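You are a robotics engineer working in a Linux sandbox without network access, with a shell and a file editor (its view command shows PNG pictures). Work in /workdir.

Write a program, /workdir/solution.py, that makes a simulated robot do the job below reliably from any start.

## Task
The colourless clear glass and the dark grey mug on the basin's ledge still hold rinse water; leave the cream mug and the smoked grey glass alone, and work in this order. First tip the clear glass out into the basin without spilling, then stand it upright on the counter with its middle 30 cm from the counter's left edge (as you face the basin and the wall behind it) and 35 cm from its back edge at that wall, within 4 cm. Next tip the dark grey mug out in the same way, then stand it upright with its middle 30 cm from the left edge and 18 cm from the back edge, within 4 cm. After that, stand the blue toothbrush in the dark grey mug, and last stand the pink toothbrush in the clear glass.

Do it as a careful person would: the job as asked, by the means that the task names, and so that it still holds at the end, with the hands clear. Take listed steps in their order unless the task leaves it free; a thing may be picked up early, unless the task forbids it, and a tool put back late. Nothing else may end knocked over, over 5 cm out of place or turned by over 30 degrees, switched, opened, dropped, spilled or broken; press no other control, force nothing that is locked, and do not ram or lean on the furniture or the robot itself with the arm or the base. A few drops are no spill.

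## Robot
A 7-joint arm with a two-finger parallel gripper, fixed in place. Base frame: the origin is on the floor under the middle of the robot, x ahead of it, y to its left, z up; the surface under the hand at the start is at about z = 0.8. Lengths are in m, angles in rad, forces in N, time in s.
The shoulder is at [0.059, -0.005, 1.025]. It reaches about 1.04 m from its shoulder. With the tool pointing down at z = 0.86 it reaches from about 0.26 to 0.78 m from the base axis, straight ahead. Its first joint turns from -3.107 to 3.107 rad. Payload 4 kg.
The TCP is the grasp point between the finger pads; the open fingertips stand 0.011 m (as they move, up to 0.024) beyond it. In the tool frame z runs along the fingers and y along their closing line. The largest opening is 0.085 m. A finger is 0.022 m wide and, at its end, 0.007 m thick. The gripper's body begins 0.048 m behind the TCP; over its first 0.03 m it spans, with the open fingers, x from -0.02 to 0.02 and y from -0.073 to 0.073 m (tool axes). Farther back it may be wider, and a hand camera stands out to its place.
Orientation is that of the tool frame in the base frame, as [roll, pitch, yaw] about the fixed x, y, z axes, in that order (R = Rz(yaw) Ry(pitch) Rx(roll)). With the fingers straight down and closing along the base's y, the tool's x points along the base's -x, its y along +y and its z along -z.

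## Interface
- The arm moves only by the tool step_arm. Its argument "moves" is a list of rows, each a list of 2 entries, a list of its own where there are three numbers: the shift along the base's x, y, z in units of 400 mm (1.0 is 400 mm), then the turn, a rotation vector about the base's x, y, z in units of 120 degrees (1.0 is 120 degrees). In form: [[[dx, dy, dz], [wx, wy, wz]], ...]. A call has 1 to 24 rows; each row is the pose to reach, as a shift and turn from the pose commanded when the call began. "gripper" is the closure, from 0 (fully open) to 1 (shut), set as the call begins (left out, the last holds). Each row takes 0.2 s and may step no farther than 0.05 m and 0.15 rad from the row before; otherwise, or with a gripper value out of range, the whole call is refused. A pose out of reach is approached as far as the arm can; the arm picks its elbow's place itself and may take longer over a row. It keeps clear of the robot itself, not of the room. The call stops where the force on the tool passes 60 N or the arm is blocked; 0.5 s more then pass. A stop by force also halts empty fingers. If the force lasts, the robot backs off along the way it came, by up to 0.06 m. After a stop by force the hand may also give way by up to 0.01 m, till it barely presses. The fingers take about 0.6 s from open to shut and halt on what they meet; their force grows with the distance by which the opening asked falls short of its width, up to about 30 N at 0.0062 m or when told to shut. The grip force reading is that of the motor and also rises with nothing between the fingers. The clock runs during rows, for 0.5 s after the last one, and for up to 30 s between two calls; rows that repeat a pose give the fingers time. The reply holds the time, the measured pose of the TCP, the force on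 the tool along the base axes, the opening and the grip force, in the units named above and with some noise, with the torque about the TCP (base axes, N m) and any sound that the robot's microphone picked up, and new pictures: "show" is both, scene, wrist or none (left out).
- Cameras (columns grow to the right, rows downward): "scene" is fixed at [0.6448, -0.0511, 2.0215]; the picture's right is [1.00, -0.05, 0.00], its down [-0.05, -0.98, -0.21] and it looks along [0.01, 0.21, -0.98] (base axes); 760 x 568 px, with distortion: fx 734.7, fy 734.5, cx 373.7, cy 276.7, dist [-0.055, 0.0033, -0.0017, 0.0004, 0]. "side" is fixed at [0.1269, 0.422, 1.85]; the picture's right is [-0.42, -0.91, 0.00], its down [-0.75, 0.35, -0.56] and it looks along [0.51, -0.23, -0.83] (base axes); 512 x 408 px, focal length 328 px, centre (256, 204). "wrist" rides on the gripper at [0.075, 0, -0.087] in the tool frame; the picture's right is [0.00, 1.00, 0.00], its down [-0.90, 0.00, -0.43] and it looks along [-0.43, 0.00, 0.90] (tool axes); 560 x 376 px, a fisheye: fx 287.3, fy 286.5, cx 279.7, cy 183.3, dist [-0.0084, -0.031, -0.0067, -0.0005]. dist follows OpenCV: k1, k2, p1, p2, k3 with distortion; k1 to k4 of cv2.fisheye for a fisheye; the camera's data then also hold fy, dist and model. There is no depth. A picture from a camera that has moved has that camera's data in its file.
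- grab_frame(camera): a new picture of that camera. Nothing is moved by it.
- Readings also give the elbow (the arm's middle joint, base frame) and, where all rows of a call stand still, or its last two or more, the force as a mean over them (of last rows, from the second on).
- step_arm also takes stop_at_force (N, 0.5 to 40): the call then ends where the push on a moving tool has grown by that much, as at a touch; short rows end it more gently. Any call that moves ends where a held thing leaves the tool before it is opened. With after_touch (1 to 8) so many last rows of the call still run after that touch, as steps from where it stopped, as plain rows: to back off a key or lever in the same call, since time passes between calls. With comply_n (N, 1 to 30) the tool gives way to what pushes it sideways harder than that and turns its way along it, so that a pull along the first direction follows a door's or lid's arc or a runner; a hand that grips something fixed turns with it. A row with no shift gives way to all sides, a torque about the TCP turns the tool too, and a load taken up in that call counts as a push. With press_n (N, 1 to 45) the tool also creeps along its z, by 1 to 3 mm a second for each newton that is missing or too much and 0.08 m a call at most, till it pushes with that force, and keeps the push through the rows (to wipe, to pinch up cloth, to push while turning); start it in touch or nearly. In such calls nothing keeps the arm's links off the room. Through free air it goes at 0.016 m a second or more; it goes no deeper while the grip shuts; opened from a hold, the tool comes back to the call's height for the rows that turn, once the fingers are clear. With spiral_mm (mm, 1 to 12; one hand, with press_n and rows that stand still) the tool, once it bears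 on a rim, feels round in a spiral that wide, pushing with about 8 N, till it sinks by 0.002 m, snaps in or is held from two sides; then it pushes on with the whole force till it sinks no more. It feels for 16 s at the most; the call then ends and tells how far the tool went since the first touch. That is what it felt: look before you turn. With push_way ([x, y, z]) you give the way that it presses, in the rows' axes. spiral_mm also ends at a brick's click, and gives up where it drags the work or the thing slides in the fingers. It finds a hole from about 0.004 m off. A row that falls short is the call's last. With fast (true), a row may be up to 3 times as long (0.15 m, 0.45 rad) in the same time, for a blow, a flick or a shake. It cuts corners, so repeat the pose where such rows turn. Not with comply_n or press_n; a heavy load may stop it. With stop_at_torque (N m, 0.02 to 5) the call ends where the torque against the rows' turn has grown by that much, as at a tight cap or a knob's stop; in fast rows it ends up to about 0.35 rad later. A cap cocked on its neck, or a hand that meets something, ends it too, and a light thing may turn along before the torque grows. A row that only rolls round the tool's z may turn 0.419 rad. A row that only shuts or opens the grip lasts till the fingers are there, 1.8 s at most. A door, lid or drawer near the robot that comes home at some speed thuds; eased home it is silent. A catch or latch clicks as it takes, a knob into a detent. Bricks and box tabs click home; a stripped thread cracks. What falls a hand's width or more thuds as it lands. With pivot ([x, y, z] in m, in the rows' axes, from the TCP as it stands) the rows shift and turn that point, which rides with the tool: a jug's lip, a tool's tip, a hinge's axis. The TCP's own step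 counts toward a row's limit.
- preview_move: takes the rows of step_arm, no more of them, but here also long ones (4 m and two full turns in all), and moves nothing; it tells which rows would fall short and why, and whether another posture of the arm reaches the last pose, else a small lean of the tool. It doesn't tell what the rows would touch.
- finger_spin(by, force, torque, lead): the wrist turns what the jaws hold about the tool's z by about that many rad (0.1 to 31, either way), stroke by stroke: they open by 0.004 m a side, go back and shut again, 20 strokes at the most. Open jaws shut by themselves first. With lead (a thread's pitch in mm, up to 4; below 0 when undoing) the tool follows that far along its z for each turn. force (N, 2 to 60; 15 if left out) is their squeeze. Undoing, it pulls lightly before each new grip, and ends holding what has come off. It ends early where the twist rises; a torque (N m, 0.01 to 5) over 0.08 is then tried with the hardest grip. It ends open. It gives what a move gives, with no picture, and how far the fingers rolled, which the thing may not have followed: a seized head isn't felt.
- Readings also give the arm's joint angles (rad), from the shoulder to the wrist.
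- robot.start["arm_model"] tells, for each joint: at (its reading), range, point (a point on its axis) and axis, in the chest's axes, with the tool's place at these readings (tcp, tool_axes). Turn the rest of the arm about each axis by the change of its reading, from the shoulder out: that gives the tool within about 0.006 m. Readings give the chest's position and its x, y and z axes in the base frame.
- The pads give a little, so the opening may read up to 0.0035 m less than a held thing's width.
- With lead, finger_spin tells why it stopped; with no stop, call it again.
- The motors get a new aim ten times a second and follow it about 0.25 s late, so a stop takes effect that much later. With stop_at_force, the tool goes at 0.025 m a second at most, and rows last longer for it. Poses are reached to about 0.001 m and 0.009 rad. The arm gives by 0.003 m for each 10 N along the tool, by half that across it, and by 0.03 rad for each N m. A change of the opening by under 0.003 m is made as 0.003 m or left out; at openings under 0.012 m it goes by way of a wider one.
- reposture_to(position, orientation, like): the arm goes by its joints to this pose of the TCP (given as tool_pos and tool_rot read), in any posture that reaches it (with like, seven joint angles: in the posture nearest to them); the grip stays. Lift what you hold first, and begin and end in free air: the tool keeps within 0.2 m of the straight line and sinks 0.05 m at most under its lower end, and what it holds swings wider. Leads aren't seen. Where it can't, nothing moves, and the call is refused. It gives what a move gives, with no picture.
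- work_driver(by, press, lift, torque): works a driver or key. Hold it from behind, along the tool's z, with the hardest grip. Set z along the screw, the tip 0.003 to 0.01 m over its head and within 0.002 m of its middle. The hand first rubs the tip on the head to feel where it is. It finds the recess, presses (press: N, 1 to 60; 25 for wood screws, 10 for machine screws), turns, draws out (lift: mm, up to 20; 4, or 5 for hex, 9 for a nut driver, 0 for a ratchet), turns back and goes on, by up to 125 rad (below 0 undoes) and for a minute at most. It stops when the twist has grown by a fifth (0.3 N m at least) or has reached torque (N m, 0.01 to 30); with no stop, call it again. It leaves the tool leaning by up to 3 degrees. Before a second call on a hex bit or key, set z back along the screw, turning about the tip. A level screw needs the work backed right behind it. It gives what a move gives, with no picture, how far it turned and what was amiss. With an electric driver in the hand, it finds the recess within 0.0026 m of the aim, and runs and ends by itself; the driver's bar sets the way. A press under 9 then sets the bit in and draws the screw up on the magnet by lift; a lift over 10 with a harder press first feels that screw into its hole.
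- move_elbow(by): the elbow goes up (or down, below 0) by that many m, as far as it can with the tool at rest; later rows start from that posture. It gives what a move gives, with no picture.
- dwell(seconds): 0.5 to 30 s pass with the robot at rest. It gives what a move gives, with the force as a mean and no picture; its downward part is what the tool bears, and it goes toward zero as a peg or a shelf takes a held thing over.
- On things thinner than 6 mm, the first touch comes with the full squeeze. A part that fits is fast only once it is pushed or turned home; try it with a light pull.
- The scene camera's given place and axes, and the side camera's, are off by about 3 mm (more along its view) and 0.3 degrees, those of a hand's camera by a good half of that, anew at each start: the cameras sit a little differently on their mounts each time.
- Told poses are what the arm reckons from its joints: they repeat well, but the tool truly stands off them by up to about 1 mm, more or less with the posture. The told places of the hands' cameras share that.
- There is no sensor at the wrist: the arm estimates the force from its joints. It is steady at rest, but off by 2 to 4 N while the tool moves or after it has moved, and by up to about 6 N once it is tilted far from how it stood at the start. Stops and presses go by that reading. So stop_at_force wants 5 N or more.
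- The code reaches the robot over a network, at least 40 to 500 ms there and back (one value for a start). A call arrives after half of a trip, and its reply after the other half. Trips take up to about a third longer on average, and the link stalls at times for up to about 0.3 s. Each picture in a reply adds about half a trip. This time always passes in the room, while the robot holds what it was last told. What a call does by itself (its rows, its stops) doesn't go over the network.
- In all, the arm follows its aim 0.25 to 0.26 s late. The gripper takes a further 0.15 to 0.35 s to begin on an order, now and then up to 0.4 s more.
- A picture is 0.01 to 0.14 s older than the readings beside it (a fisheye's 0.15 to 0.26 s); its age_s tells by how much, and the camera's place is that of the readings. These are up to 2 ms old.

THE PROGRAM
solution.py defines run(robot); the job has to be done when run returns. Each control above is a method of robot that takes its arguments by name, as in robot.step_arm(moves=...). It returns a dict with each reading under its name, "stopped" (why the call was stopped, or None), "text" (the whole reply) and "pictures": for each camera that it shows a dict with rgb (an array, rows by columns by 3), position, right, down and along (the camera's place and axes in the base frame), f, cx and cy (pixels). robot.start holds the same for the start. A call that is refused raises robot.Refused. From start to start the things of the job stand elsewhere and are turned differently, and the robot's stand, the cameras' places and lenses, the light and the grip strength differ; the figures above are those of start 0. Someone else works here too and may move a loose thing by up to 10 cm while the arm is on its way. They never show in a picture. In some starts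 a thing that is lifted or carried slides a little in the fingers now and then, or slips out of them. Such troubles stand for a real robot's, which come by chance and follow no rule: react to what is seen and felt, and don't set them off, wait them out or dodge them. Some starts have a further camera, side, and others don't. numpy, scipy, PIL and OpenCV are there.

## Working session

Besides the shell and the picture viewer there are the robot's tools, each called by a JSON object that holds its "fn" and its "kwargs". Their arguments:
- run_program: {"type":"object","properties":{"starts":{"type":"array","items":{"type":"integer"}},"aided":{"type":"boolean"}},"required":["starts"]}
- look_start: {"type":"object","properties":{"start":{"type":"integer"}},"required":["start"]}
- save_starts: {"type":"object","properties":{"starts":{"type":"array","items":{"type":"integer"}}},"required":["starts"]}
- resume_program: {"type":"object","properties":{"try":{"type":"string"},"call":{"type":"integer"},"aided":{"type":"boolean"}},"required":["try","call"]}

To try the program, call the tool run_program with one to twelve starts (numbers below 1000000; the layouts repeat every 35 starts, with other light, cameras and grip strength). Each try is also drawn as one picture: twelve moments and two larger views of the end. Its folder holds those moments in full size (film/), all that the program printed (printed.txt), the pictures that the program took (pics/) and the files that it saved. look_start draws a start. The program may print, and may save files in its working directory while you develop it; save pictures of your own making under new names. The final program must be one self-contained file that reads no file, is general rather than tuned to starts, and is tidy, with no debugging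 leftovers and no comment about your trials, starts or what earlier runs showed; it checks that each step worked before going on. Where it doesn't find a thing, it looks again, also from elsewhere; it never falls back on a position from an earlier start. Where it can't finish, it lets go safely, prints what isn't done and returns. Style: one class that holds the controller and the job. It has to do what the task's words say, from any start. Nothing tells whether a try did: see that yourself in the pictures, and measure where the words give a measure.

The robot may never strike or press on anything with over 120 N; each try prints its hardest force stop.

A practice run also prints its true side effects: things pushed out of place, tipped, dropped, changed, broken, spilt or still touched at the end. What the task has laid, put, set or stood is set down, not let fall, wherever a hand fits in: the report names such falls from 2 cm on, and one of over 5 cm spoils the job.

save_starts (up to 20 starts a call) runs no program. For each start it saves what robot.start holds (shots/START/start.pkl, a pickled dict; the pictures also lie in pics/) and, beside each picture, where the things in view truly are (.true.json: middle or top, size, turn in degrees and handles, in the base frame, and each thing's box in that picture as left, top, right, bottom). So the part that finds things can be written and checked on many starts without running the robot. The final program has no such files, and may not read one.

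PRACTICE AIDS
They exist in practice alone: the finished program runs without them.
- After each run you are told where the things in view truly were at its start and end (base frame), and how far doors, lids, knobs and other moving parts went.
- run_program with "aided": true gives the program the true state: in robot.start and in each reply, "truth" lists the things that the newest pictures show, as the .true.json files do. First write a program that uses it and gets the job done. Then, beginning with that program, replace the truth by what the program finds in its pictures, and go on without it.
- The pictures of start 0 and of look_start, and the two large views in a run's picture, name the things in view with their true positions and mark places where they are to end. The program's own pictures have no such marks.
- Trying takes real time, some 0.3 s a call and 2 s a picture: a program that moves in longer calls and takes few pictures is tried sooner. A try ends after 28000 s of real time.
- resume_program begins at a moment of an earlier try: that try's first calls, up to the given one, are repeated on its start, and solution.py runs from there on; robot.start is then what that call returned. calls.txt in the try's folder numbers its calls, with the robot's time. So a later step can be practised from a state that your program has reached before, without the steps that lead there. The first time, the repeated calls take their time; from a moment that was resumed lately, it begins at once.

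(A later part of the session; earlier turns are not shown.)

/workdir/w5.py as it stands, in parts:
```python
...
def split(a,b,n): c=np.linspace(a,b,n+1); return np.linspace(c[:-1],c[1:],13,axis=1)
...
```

```bash
cd /workdir && sed -n 830,1210p solution.py
```

```text
        if name == MUG and foot[2] > COUNTER + 0.05:  # a handle is hard to see against the tap
            natural = np.copysign(45, BASIN_MIDDLE - foot[1])

        def merit(heading, aside):
            way = self.cup_way(name, foot, heading, aside)[2:]
            room = min(*self.clearance(way, OPEN, without=name, loaded=False), self.spare_reach(way[-1]) + 0.008, 0.012)
            return (room - 5e-5 * abs(heading - natural) - 0.3 * abs(aside)
                    - 0.004 * sum(abs(heading - other) < 7 for other in failed))
        return max((merit(heading, aside), heading, aside)
                   for heading in range(-45, 46, 3) for aside in asides)

    def choose_spots(self):
        """Stand the cups a little off their goals only if the hand needs that to pass the glass."""
        known = self.cups

        def spots(offset):
            return {GLASS: CUPS[GLASS]["goal"] + offset, MUG: CUPS[MUG]["goal"] - offset * (0, 1, 0)}

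        def merit(offset):
            self.cups = {GLASS: spots(offset)[GLASS]}
            return self.best_side(MUG, spots(offset)[MUG])[0] - 0.2 * np.linalg.norm(offset)

        self.spots = spots(max((length * level(heading) for length in (0, 0.007, 0.014, 0.02)
                                for heading in range(90, 271, 30)), key=merit))
        self.cups = known

    def take_cup(self, name, failed):
        """Grip a cup from the side, looking at it again on the way in; notes a heading that fails."""
        cup, foot = CUPS[name], self.cups[name]
        width = 2 * np.interp(cup["grip"], cup["heights"], cup["radii"])
        slack = (OPEN - width) / 2 - 0.003
        _, heading, aside = self.best_side(name, foot, (0.0, -0.4 * slack, 0.4 * slack), failed)
        way = self.cup_way(name, foot, heading, aside)
        failed.append(heading)
        self.grip(OPEN)
        if name not in self.emptied:  # from over the basin, in a posture that leaves the wrist room to pour
            self.swing((np.r_[POUR_SPOT, LEDGE + 0.08], attitude(self.pour_heading(), 15)), for_cup=True)
        if not self.swing(way[0], for_cup=True):
            return False
        for index in (1, 2):
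            self.glide(way[index])
            seen = self.see_cup(name, [self.look()], foot)
            if seen is None or np.linalg.norm(seen - foot) > 0.015:
                break
            foot, way = seen, self.cup_way(name, seen, heading, aside)
        else:
            if self.glide(*way[2:], stride=0.005, stop_at_force=9):
                self.grip(0)
                if abs(self.opening() - width) < 0.007:
                    position, rotation = self.pose()
                    self.held = name
                    self.load = (foot - position) @ rotation * (1, 0, 1), UP @ rotation
                    if name == MUG:
                        self.handle = 0 if self.handle is None else self.handle - heading
                    failed.pop()
                    return True
                self.grip(OPEN)
        self.glide(*[pose for pose in way[:0:-1] if pose[0][2] > self.pose()[0][2]], way[0], stride=0.012)
        return False

    def carry(self, *poses, **options):
        """Move with a cup in the hand, and make sure that it is still there."""
        reached = self.glide(*poses, **options)
        if self.opening() < 0.045:
            name, self.held = self.held, None
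            raise RuntimeError(f"the {name} slipped out of the fingers")
        if not reached:
            raise RuntimeError(f"the arm was stopped while it carried the {self.held}")

    def lift_cup(self):
        """Lift the held cup above the basin's rim; from the ledge, away from the tap and the wall."""
        position, rotation = self.pose()
        if position[2] < LEDGE:
            self.carry((position + (LEDGE - COUNTER + 0.04) * UP, rotation), stride=0.015)
        else:
            away = np.array([0, np.sign(position[1] - BASIN_MIDDLE), 0])
            self.carry((position + (-0.008, 0, 0.01) + 0.005 * away, rotation),
                       (position + (-0.03, 0, 0.018) + 0.022 * away, rotation), stride=0.004)

    def pour_heading(self):
        return np.clip(self.bearing(np.r_[POUR_SPOT, 0]), -10, 10)

    def tip_out(self):
        """Roll the held cup over, its mouth low over the basin, let it drain and roll it back."""
        foot, axis = self.load
        cup = CUPS[self.held]
        mouth = foot + cup["heights"][-1] * axis
        way = []
        for share in np.linspace(0, 1, 23):
            rotation = attitude(self.pour_heading(), cup["pitch"] + share * (18 - cup["pitch"]), 135 * share)
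            way.append((np.r_[POUR_SPOT, LEDGE + 0.115 - 0.057 * share] - rotation @ mouth, rotation))
        self.carry(way[0], stride=0.02)
        self.carry(*way[1:], stride=0.04)
        self.command("dwell", seconds=2)
        self.emptied.add(self.held)
        self.carry(*way[-2::-1], (way[0][0] + 0.03 * UP, way[0][1]), stride=0.04)

    def rolling_way(self, spot, heading, rotation):
        """How far the held cup leans, and the TCP's way that rolls it from its foot's edge onto a spot."""
        foot, axis = (rotation @ vector for vector in self.load)
        ahead, left = level(heading), level(heading + 90)
        lean = np.degrees(np.arctan2(axis @ ahead, axis[2]))
        edge = np.sign(lean) * CUPS[self.held]["radii"][0] * ahead
        hinge = 0.012 * rotation[:, 0]
        arm = turn(left, -lean) @ (hinge - foot) - edge
        return lean, np.array([spot + edge + turn(left, angle) @ arm - hinge for angle in np.linspace(lean, 0, 5)])

    def stand_cup(self):
        """Stand the held cup on its spot, righting it there if it hangs askew, and draw the hand away."""
        name, spot = self.held, self.spots[self.held]
        heading = self.best_side(name, spot)[1]
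        way = self.cup_way(name, spot, heading)
        position, rotation = way[-1]
        self.see_held_cup()
        above = position + (LEDGE - COUNTER + 0.055) * UP, rotation
        self.swing(above, for_cup=True)
        self.carry(above)
        for _ in range(4):
            lean, rolling = self.rolling_way(spot, heading, rotation)
            self.carry((rolling[0] + 0.025 * UP, rotation), stride=0.02)
            self.touch_down((rolling[0], rotation), beyond=0.02)
            if abs(lean) > ASKEW:
                self.shift(*(rolling[1:] - rolling[0]), stride=0.003, press_n=10, push_way=[0, 0, -1])
            self.see_held_cup()
            if abs(self.rolling_way(spot, heading, rotation)[0]) < ASKEW:
                break
        self.grip(OPEN)
        self.held, self.cups[name] = None, spot
        if name == MUG:
            self.handle += heading
        self.shift(*[pose[0] - position for pose in way[-2:0:-1]], stride=0.012)

    def cup_in_place(self, name):
        """Whether a cup's middle is at its goal; the mug's both with and without its handle."""
        offsets = [self.cups[name] - CUPS[name]["goal"]]
        if name == MUG and self.handle is not None:
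            offsets.append(offsets[0] + HANDLE_REACH / 2 * level(self.handle))
        return np.linalg.norm(offsets, axis=1).max() < 0.034

    def settle_cup(self, name):
        """Tip a cup out if it holds water and stand it on its spot, until it is seen to stand there."""
        failed = []
        for _ in range(7):
            self.find_cup(name)
            if name in self.emptied and self.cup_in_place(name):
                return
            self.checked = False
            if self.take_cup(name, failed):
                self.lift_cup()
                if name not in self.emptied:
                    self.tip_out()
                self.stand_cup()
        raise RuntimeError(f"the {name} does not stand on its spot")

    # ------------------------------------------------------------------ brushes

    def brush_grips(self, name):
        """Ways to pinch a brush that leave the hand room, the best first, as (pose, by the neck)."""
        middle, direction = self.brushes[name]
        down = unit(direction * direction[2] - UP)
        shut = self.hand_balls(0.01)
        grips = []
        for along, lean, roll, side in itertools.product(
                (0.032, 0.02, 0.044, 0.055, -0.01, -0.03, -0.05, -0.065, 0.075),
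                (0, 12, -12, 24, -24, 36, -36, 48, -48), (0, 10, -10), (1, -1)):
            across = np.cross(down, direction)
            rotation = (turn(direction, roll) @ turn(across, -lean)
                        @ np.c_[side * direction, side * across, down])
            position = middle + along * direction - (self.fingertip(0.01) - 0.009) * rotation[:, 2]
            lowest = (position[2] + shut[:, :3] @ rotation[2] - shut[:, 3]).min()
            position = position + max(COUNTER + 0.0003 - lowest, 0) / rotation[2, 2] * rotation[:, 2]
            way = [(position - back * rotation[:, 2], rotation) for back in (0, 0.02, 0.05, 0.09)]
            room = self.clearance(way, NARROW, without=name).min()
            by_neck = side == 1 and NECK[0] < along < NECK[1] and -13 < lean < 25 and roll == 0
            if room > 0.002 and self.spare_reach((position + 0.1 * (direction[2] > 0.3) * UP, rotation)) > 0:
                cost = (0.5 * max(0.015 - room, 0) / 0.005 + abs(lean) / 40 + abs(roll) / 12
                        + (abs(along - 0.032) / 0.04 if by_neck else 2.5 + (along > NECK[1])))
                grips.append((cost, way[0], by_neck))
        return [grip[1:] for grip in sorted(grips, key=lambda grip: grip[0])]

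    def holds_brush(self):
        if self.held and not 0.004 < self.opening() < 0.022:
            self.brushes[self.held] = self.pose()[0] * (1, 1, 0) + COUNTER * UP, level(0)
            self.held = None
        return self.held is not None

    def take_brush(self, name, skip):
        """Pinch a brush, passing over the first ways; None if that failed, else whether by the neck."""
        grips = (grip for grip in self.brush_grips(name) if self.postures(grip[0]))
        (position, rotation), by_neck = next(itertools.islice(grips, skip, None), ((None, None), None))
        if position is None:
            raise RuntimeError(f"there is no room for the hand at the {name}")
        inward = rotation[:, 2]
        self.grip(NARROW)
        if not (self.swing((position - 0.09 * inward + 0.06 * UP, rotation))
                and self.glide((position - 0.06 * inward, rotation), stride=0.02)
                and not self.brush_has_moved(name)):
            return None
        self.glide((position - 0.03 * inward, rotation), stride=0.015)
        self.glide((position, rotation), stride=0.004, stop_at_force=7)
        if np.linalg.norm(self.pose()[0] - position) > 0.005:
            return None
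        self.grip(0)
        middle, direction = self.brushes[name]
        flat = np.array([1, 0, 1])
        self.held = name
        self.load = (middle - self.pose()[0]) @ rotation * flat, unit(direction @ rotation * flat)
        if not self.holds_brush():
            self.grip(NARROW)
            return None
        return by_neck

    def move_brush_clear(self):
        """Draw the held brush to where there is room round its neck, and lay it down."""
        name, (position, rotation) = self.held, self.pose()
        middle, direction = self.brushes[name]
        spots = self.spots.values()

        def merit(offset):
            way = [(position + 0.012 * UP + share * offset, rotation) for share in np.linspace(0.1, 1, 8)]
            along = middle + offset + np.linspace(-BRUSH_END, BRUSH_END, 9)[:, None] * direction
            inside = min((along[:, 0] - COUNTER_FRONT).min(), -along[:, 1].max() - 0.06)
            room = min(self.room_distance(along[5:8] + 0.08 * UP, without=name).min(), inside,
                       min(np.linalg.norm(along - spot, axis=1).min() for spot in spots), 0.1)
            return (room + 10 * min(self.clearance(way, self.opening()).min() - 0.004, 0)
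                    - 0.1 * np.linalg.norm(offset))

        offset = max((length * level(heading) for length in (0.05, 0.09, 0.13, 0.17)
                      for heading in range(0, 360, 15)), key=merit)
        self.shift(0.012 * UP, 0.012 * UP + offset, stride=0.012)
        self.lay_brush_down()

    def lay_brush_down(self):
        if self.holds_brush():
            position, rotation = self.pose()
            balls = self.hand_balls(self.opening())
            lowest = (position[2] + balls[:, :3] @ rotation[2] - balls[:, 3]).min()
            self.touch_down((position + (COUNTER - lowest - 0.002) * UP, rotation), beyond=0.001)
            position, rotation = self.pose()
            self.brushes[self.held] = position + rotation @ self.load[0], rotation @ self.load[1]
            self.held = None
        self.grip(NARROW)

    def brush_pose(self, butt, heading, lean):
        """The tool's pose that puts the held brush's butt at a point, leaning along a heading."""
        middle, direction = self.load
        rotation = attitude(heading, lean - np.degrees(np.arctan2(direction[2], direction[0])))
        return butt - rotation @ (middle - BRUSH_END * direction), rotation

    def put_brush_in(self, home):
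        """Carry the held brush round the basin to a cup and stand it in there, head up."""
        name, foot = self.held, self.cups[home]
        heading = self.bearing(foot)
        ahead, left = level(heading), level(heading + 90)
        inward, direction = self.pose()[1][:, 2], self.brushes[name][1]
        lift = (0.1 * UP,) if direction[2] > 0.3 else (-0.015 * inward, 0.025 * UP - 0.03 * inward)
        front = np.array([BASIN_FRONT - 0.14, foot[1], COUNTER + 0.08]), self.brush_pose(foot, heading, 90)[1]
        butt = foot - 0.195 * ahead + 0.052 * left + 0.15 * UP  # clear of the glass even if the brush slides
        before = self.brush_pose(butt, self.bearing(butt), 45)
        if not (self.shift(*lift, stride=0.012) and self.swing(front)
                and self.swing(before) and self.holds_brush()) or self.brush_has_slid():
            return
        if self.see_cup(home, [self.look()], foot) is None or not self.cup_in_place(home):
            return
        foot, rim, lean = self.cups[home], CUPS[home]["heights"][-1], 25
        above, entry, rest = (self.brush_pose(foot + offset, heading, lean) for offset in (
            (rim + 0.035) * UP, (rim + 0.012) * UP, (CUP_FLOOR + 0.004) * UP - 0.015 * ahead))
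        if (not self.glide(above) or self.cup_has_moved(home) or self.brush_has_slid()
                or not self.glide(entry, stride=0.01)):
            return
        self.glide(rest, stride=0.005, stop_at_force=6)
        position, rotation = self.pose()
        if position[2] < rest[0][2] + 0.015 and not self.cup_has_moved(home) and self.holds_brush():
            self.brushes[name] = position + rotation @ self.load[0], rotation @ self.load[1]
            self.grip(NARROW)
            self.held = None
            self.shift(-0.05 * rotation[:, 2], -0.09 * rotation[:, 2] + 0.06 * UP, stride=0.015)

    def put_brush_back(self):
        """Lay a brush that is still held down on the open counter."""
        if self.holds_brush():
            (position, rotation), (middle, direction) = self.pose(), self.load
            butt = position + rotation @ (middle - BRUSH_END * direction)
            self.shift(max(LEDGE + 0.035 - butt[2], 0) * UP)
            spots = [np.array([BASIN_FRONT - back, y, COUNTER + 0.06])
                     for back in (0.11, 0.17) for y in (-0.2, -0.3, -0.4, -0.5)]
            poses = [(spot, self.brush_pose(spot, self.bearing(spot), 90)[1]) for spot in spots]
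            poses.sort(key=lambda pose: -self.clearance([(pose[0] - 0.035 * UP, pose[1])], self.opening())[0])
            if not any(self.swing(pose) for pose in poses if self.is_handy(pose)):
                raise RuntimeError(f"there is no way to lay the {self.held} down")
            self.lay_brush_down()

    def brush_in_place(self, name):
        if name not in self.brushes or HOMES[name] not in self.cups:
            return False
        middle, direction = self.brushes[name]
        x, y, z = middle + np.mean(SLEEVE) * direction - self.cups[HOMES[name]]
        return np.hypot(x, y) < 0.035 and 0.03 < z < 0.1 and direction[2] > 0.5

    def settle_brush(self, name):
        """Put a brush into its cup, until it is seen to stand there."""
        home, misses = HOMES[name], 0
        for _ in range(10):
            self.find_brush(name)
            if self.brush_in_place(name):
                return
            self.checked = False
            by_neck = self.take_brush(name, skip=2 * (misses // 2))
            if by_neck is None:
                misses += 1
            elif by_neck:
                self.put_brush_in(home)
            else:
                self.move_brush_clear()
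            brought_back = self.holds_brush()
            self.let_go()
            if brought_back:
                self.settle_cup(home)
        raise RuntimeError(f"the {name} does not stand in the {home}")

    # ------------------------------------------------------------------ the job

    def find_things(self):
        self.locate_vanity()
        for name in HOMES:
            self.find_brush(name)
        self.find_cup(MUG)
        self.choose_spots()

    def check_all(self):
        """Look at everything and put right what has been moved, until nothing needs a touch."""
        for _ in range(4):
            self.checked = True
            for name, home in HOMES.items():
                self.settle_cup(home)
                self.settle_brush(name)
            if self.checked:
                return
        raise RuntimeError("the things do not stay in place")

    def let_go(self):
        """Set down whatever is in the fingers, and lift the hand clear."""
        try:
            if self.held in CUPS:
                self.stand_cup()
            else:
                self.put_brush_back()
        except (RuntimeError, self.robot.Refused):
            if self.held:
                self.touch_down(self.pose(), beyond=0.3)
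                self.grip(OPEN)
                self.held = None
        self.rise()

    def attempt(self, step, *arguments):
        """Do a step, starting it anew after a trouble; False if it cannot be done."""
        for _ in range(3):
            try:
                step(*arguments)
                return True
            except (RuntimeError, self.robot.Refused) as trouble:
                print(f"Trouble: {trouble}")
                self.let_go()
        return False

    def work(self):
        steps = [("find the things", self.find_things)]
        steps += [(f"tip out the {name} and stand it on the counter", self.settle_cup, name) for name in CUPS]
        steps += [(f"stand the {name} in the {home}", self.settle_brush, name) for name, home in HOMES.items()]
        steps += [("check that everything is still in place", self.check_all)]
        while steps and self.attempt(*steps[0][1:]):
            steps.pop(0)
        print("Not done: " + "; ".join(step[0] for step in steps) if steps else "The job is done.")


def run(robot):
    Job(robot).work()
```

```bash
cd /workdir && for d in runs/021_*; do echo "$d calls $(wc -l < $d/calls.txt) printed: $(cat $d/printed.txt | tr '\n' '|' | cut -c1-300)"; done; head -30 runs/021_start931399/calls.txt
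```

```text
runs/021_start191532 calls 246 printed: The job is done.|
runs/021_start210926 calls 228 printed: The job is done.|
runs/021_start319506 calls 218 printed: The job is done.|
runs/021_start431009 calls 216 printed: The job is done.|
runs/021_start493925 calls 224 printed: The job is done.|
runs/021_start607446 calls 218 printed: The job is done.|
runs/021_start752424 calls 217 printed: The job is done.|
runs/021_start759660 calls 222 printed: The job is done.|
runs/021_start764640 calls 224 printed: The job is done.|
runs/021_start794999 calls 219 printed: The job is done.|
runs/021_start796476 calls 228 printed: The job is done.|
runs/021_start931399 calls 290 printed: The job is done.|
1 0.8 s step_arm
2 1.9 s dwell
3 2.0 s grab_frame
4 6.2 s reposture_to
5 9.1 s reposture_to
6 11.8 s reposture_to
7 12.9 s dwell
8 13.0 s grab_frame
9 14.2 s dwell
10 14.3 s grab_frame
11 16.7 s reposture_to
12 17.8 s dwell
13 17.9 s grab_frame
14 19.6 s step_arm
15 20.8 s dwell
16 20.9 s grab_frame
17 23.5 s reposture_to
18 24.6 s dwell
19 24.6 s grab_frame
20 26.1 s step_arm
21 27.2 s dwell
22 27.3 s grab_frame
23 29.2 s reposture_to
24 31.0 s reposture_to
25 32.1 s dwell
26 32.2 s grab_frame
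27 33.6 s step_arm
28 34.7 s dwell
29 34.8 s grab_frame
30 37.4 s reposture_to
```

View /workdir/runs/021_start931399/film.png

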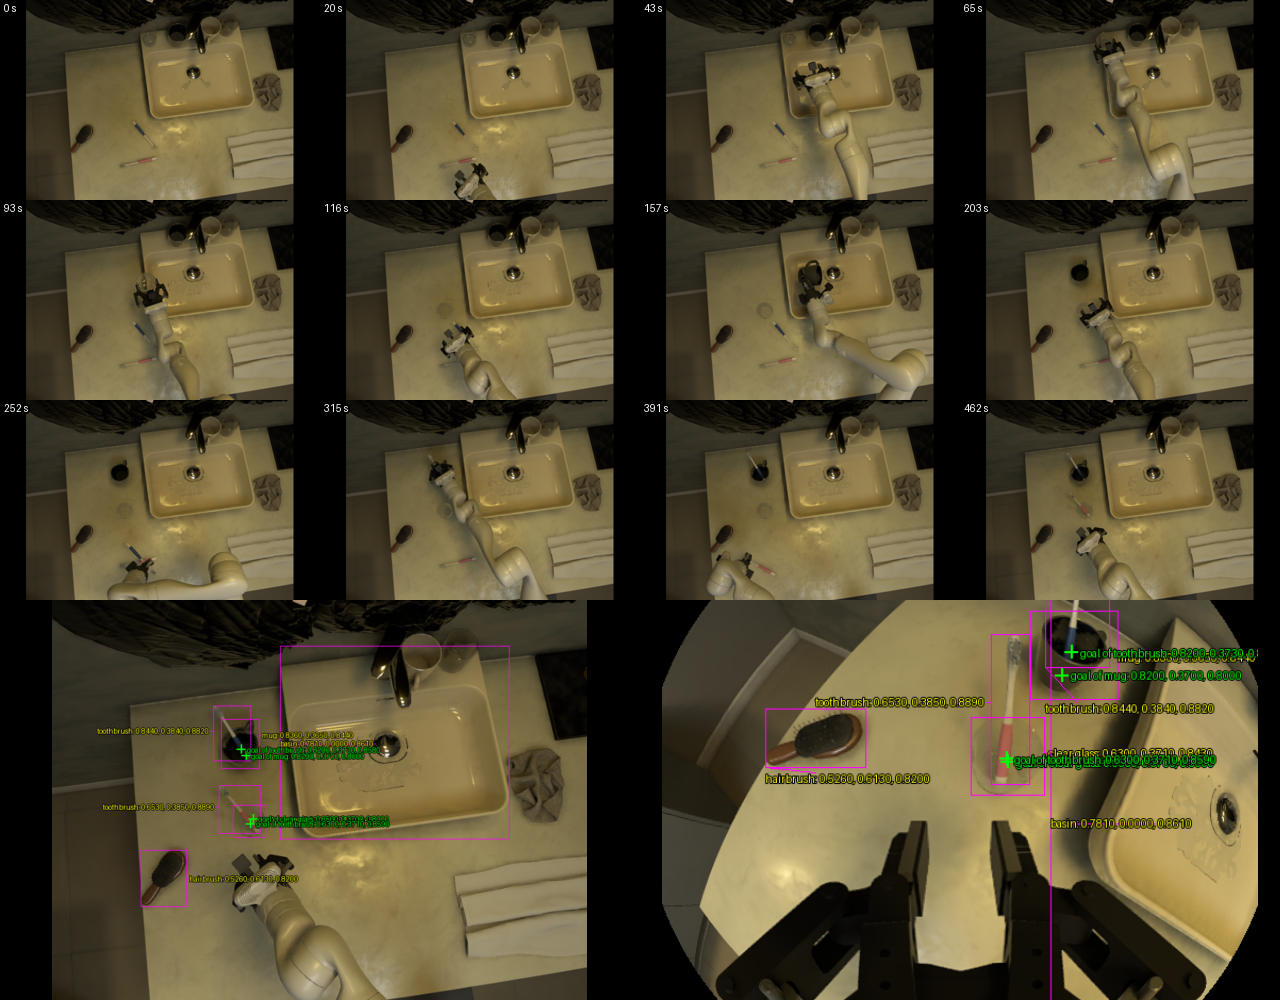

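```bash
cd /workdir && cat > seq.py <<'E'
import sys,glob,cv2,numpy as np
d=sys.argv[1]; a,b=int(sys.argv[2]),int(sys.argv[3])
ims=[]
for f in sorted(glob.glob(d+'/pics/*_wrist.png')):
    n=int(f.split('/')[-1][:3])
    if a<=n<=b:
        im=cv2.resize(cv2.imread(f),(392,263)); cv2.putText(im,str(n),(4,22),0,.8,(0,0,255),2); ims.append(im)
while len(ims)%4: ims.append(0*ims[0])
cv2.imwrite(sys.argv[4],np.vstack([np.hstack(ims[i:i+4]) for i in range(0,len(ims),4)]))
E
mv seq.py wseq.py; python wseq.py runs/021_start931399 135 240 v/b.png; sed -n 135,245p runs/021_start931399/calls.txt | tr '\n' ';'
```

```text
135 245.4 s dwell;136 247.0 s dwell;137 248.6 s dwell;138 252.3 s reposture_to;139 256.0 s reposture_to;140 259.8 s reposture_to;141 262.8 s step_arm;142 264.0 s step_arm;143 266.4 s step_arm;144 269.1 s reposture_to;145 271.7 s reposture_to;146 272.8 s dwell;147 272.9 s grab_frame;148 274.4 s step_arm;149 275.4 s dwell;150 275.5 s grab_frame;151 278.8 s reposture_to;152 281.4 s reposture_to;153 282.5 s dwell;154 282.6 s grab_frame;155 284.3 s step_arm;156 285.4 s dwell;157 285.4 s grab_frame;158 286.6 s step_arm;159 288.1 s reposture_to;160 289.7 s step_arm;161 290.8 s dwell;162 290.9 s grab_frame;163 292.1 s step_arm;164 294.3 s step_arm;165 295.9 s step_arm;166 297.7 s step_arm;167 299.9 s reposture_to;168 302.6 s reposture_to;169 303.7 s dwell;170 303.8 s grab_frame;171 304.9 s dwell;172 305.0 s grab_frame;173 307.3 s step_arm;174 308.4 s dwell;175 308.5 s grab_frame;176 309.9 s dwell;177 309.9 s grab_frame;178 311.2 s step_arm;179 315.4 s step_arm;180 316.5 s dwell;181 316.6 s grab_frame;182 318.1 s step_arm;183 320.7 s step_arm;184 322.9 s reposture_to;185 325.1 s reposture_to;186 326.2 s dwell;187 326.3 s grab_frame;188 327.8 s step_arm;189 328.9 s dwell;190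 329.0 s grab_frame;191 331.1 s reposture_to;192 333.0 s reposture_to;193 334.1 s dwell;194 334.2 s grab_frame;195 335.8 s step_arm;196 336.9 s dwell;197 337.0 s grab_frame;198 338.2 s step_arm;199 341.9 s reposture_to;200 343.4 s step_arm;201 344.6 s dwell;202 344.6 s grab_frame;203 345.9 s step_arm;204 348.1 s step_arm;205 349.4 s step_arm;206 351.2 s step_arm;207 354.8 s reposture_to;208 356.8 s reposture_to;209 358.6 s reposture_to;210 359.7 s dwell;211 359.8 s grab_frame;212 360.9 s step_arm;213 363.6 s reposture_to;214 366.6 s step_arm;215 367.8 s step_arm;216 370.0 s step_arm;217 372.5 s reposture_to;218 375.0 s reposture_to;219 376.1 s dwell;220 376.2 s grab_frame;221 377.7 s step_arm;222 378.8 s dwell;223 378.9 s grab_frame;224 382.0 s reposture_to;225 383.1 s dwell;226 383.2 s grab_frame;227 384.6 s step_arm;228 385.7 s dwell;229 385.8 s grab_frame;230 387.0 s step_arm;231 389.0 s reposture_to;232 390.9 s reposture_to;233 392.7 s step_arm;234 393.8 s dwell;235 393.8 s grab_frame;236 395.1 s step_arm;237 397.3 s step_arm;238 398.5 s step_arm;239 400.3 s step_arm;240 401.7 s reposture_to;241 403.7 s reposture_to;242 405.6 s reposture_to;243 406.6 s dwell;244 406.7 s grab_frame;245 407.9 s dwell;
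```

```bash
cd /workdir && python wseq.py runs/021_start931399 104 240 v/b.png; sed -n 108,135p runs/021_start931399/calls.txt | tr '\n' ';'; python wseq.py runs/021_start191532 104 200 v/c.png
```

```text
108 200.8 s reposture_to;109 201.9 s dwell;110 202.0 s grab_frame;111 203.4 s step_arm;112 204.5 s dwell;113 204.6 s grab_frame;114 207.4 s reposture_to;115 209.3 s reposture_to;116 210.4 s dwell;117 210.5 s grab_frame;118 212.1 s step_arm;119 213.2 s dwell;120 213.3 s grab_frame;121 215.3 s step_arm;122 225.3 s reposture_to;123 226.9 s step_arm;124 228.0 s dwell;125 228.1 s grab_frame;126 229.2 s step_arm;127 231.3 s step_arm;128 232.6 s step_arm;129 234.4 s step_arm;130 237.8 s step_arm;131 239.4 s dwell;132 241.0 s dwell;133 242.6 s dwell;134 243.8 s step_arm;135 245.4 s dwell;
```

View /workdir/v/b.png

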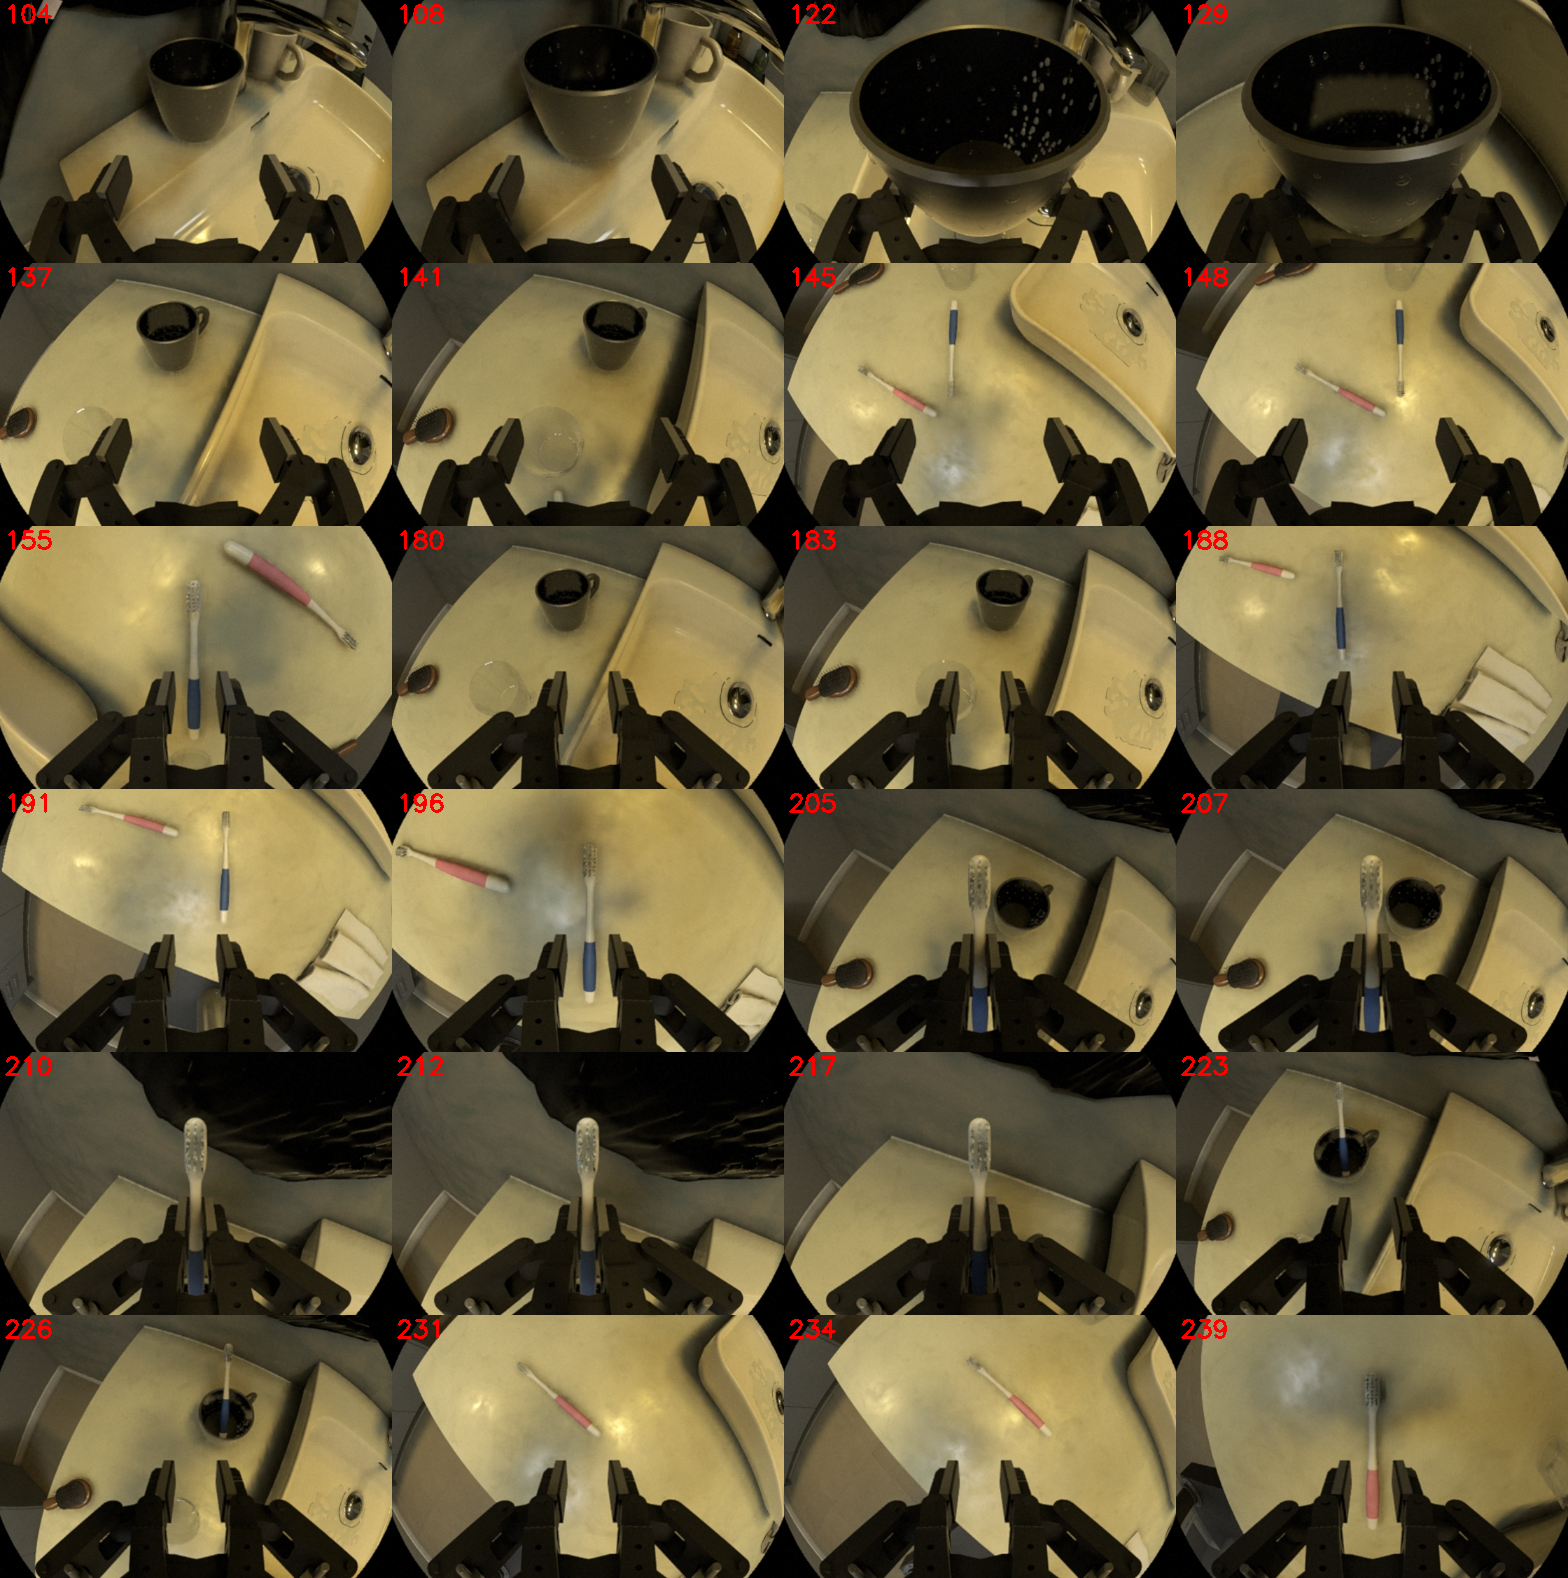

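```bash
cd /workdir && python wseq.py runs/021_start931399 239 400 v/b.png; python wseq.py runs/021_start191532 130 330 v/c.png; cat runs/021_start191532/calls.txt | awk '{printf "%s:%s ", $1, substr($4,1,2)}'
```

```text
1:st 2:dw 3:gr 4:re 5:re 6:dw 7:gr 8:dw 9:gr 10:re 11:dw 12:gr 13:st 14:dw 15:gr 16:re 17:dw 18:gr 19:st 20:dw 21:gr 22:re 23:dw 24:gr 25:st 26:dw 27:gr 28:re 29:dw 30:gr 31:st 32:dw 33:gr 34:st 35:re 36:re 37:st 38:st 39:dw 40:gr 41:st 42:dw 43:gr 44:st 45:st 46:st 47:st 48:st 49:st 50:dw 51:st 52:st 53:re 54:st 55:st 56:st 57:st 58:st 59:re 60:re 61:dw 62:gr 63:st 64:dw 65:gr 66:re 67:re 68:dw 69:gr 70:st 71:dw 72:gr 73:st 74:re 75:re 76:st 77:st 78:dw 79:gr 80:st 81:dw 82:gr 83:st 84:st 85:st 86:st 87:st 88:st 89:dw 90:st 91:st 92:dw 93:gr 94:st 95:st 96:st 97:st 98:dw 99:gr 100:st 101:st 102:re 103:re 104:re 105:dw 106:gr 107:st 108:dw 109:gr 110:re 111:re 112:dw 113:gr 114:st 115:dw 116:gr 117:st 118:re 119:st 120:dw 121:gr 122:st 123:st 124:st 125:st 126:st 127:re 128:re 129:re 130:st 131:st 132:st 133:re 134:re 135:dw 136:gr 137:st 138:dw 139:gr 140:re 141:re 142:dw 143:gr 144:st 145:dw 146:gr 147:st 148:re 149:st 150:dw 151:gr 152:st 153:st 154:st 155:st 156:re 157:re 158:dw 159:gr 160:dw 161:gr 162:st 163:dw 164:gr 165:dw 166:gr 167:st 168:st 169:dw 170:gr 171:st 172:st 173:re 174:re 175:dw 176:gr 177:st 178:dw 179:gr 180:re 181:re 182:dw 183:gr 184:st 185:dw 186:gr 187:st 188:re 189:st 190:dw 191:gr 192:st 193:st 194:st 195:st 196:re 197:re 198:dw 199:gr 200:dw 201:gr 202:st 203:dw 204:gr 205:dw 206:gr 207:st 208:st 209:dw 210:gr 211:st 212:st 213:re 214:re 215:dw 216:gr 217:st 218:dw 219:gr 220:re 221:re 222:dw 223:gr 224:st 225:dw 226:gr 227:re 228:re 229:dw 230:gr 231:st 232:dw 233:gr 234:re 235:re 236:dw 237:gr 238:st 239:dw 240:gr 241:re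 242:dw 243:gr 244:st 245:dw 246:gr 
```

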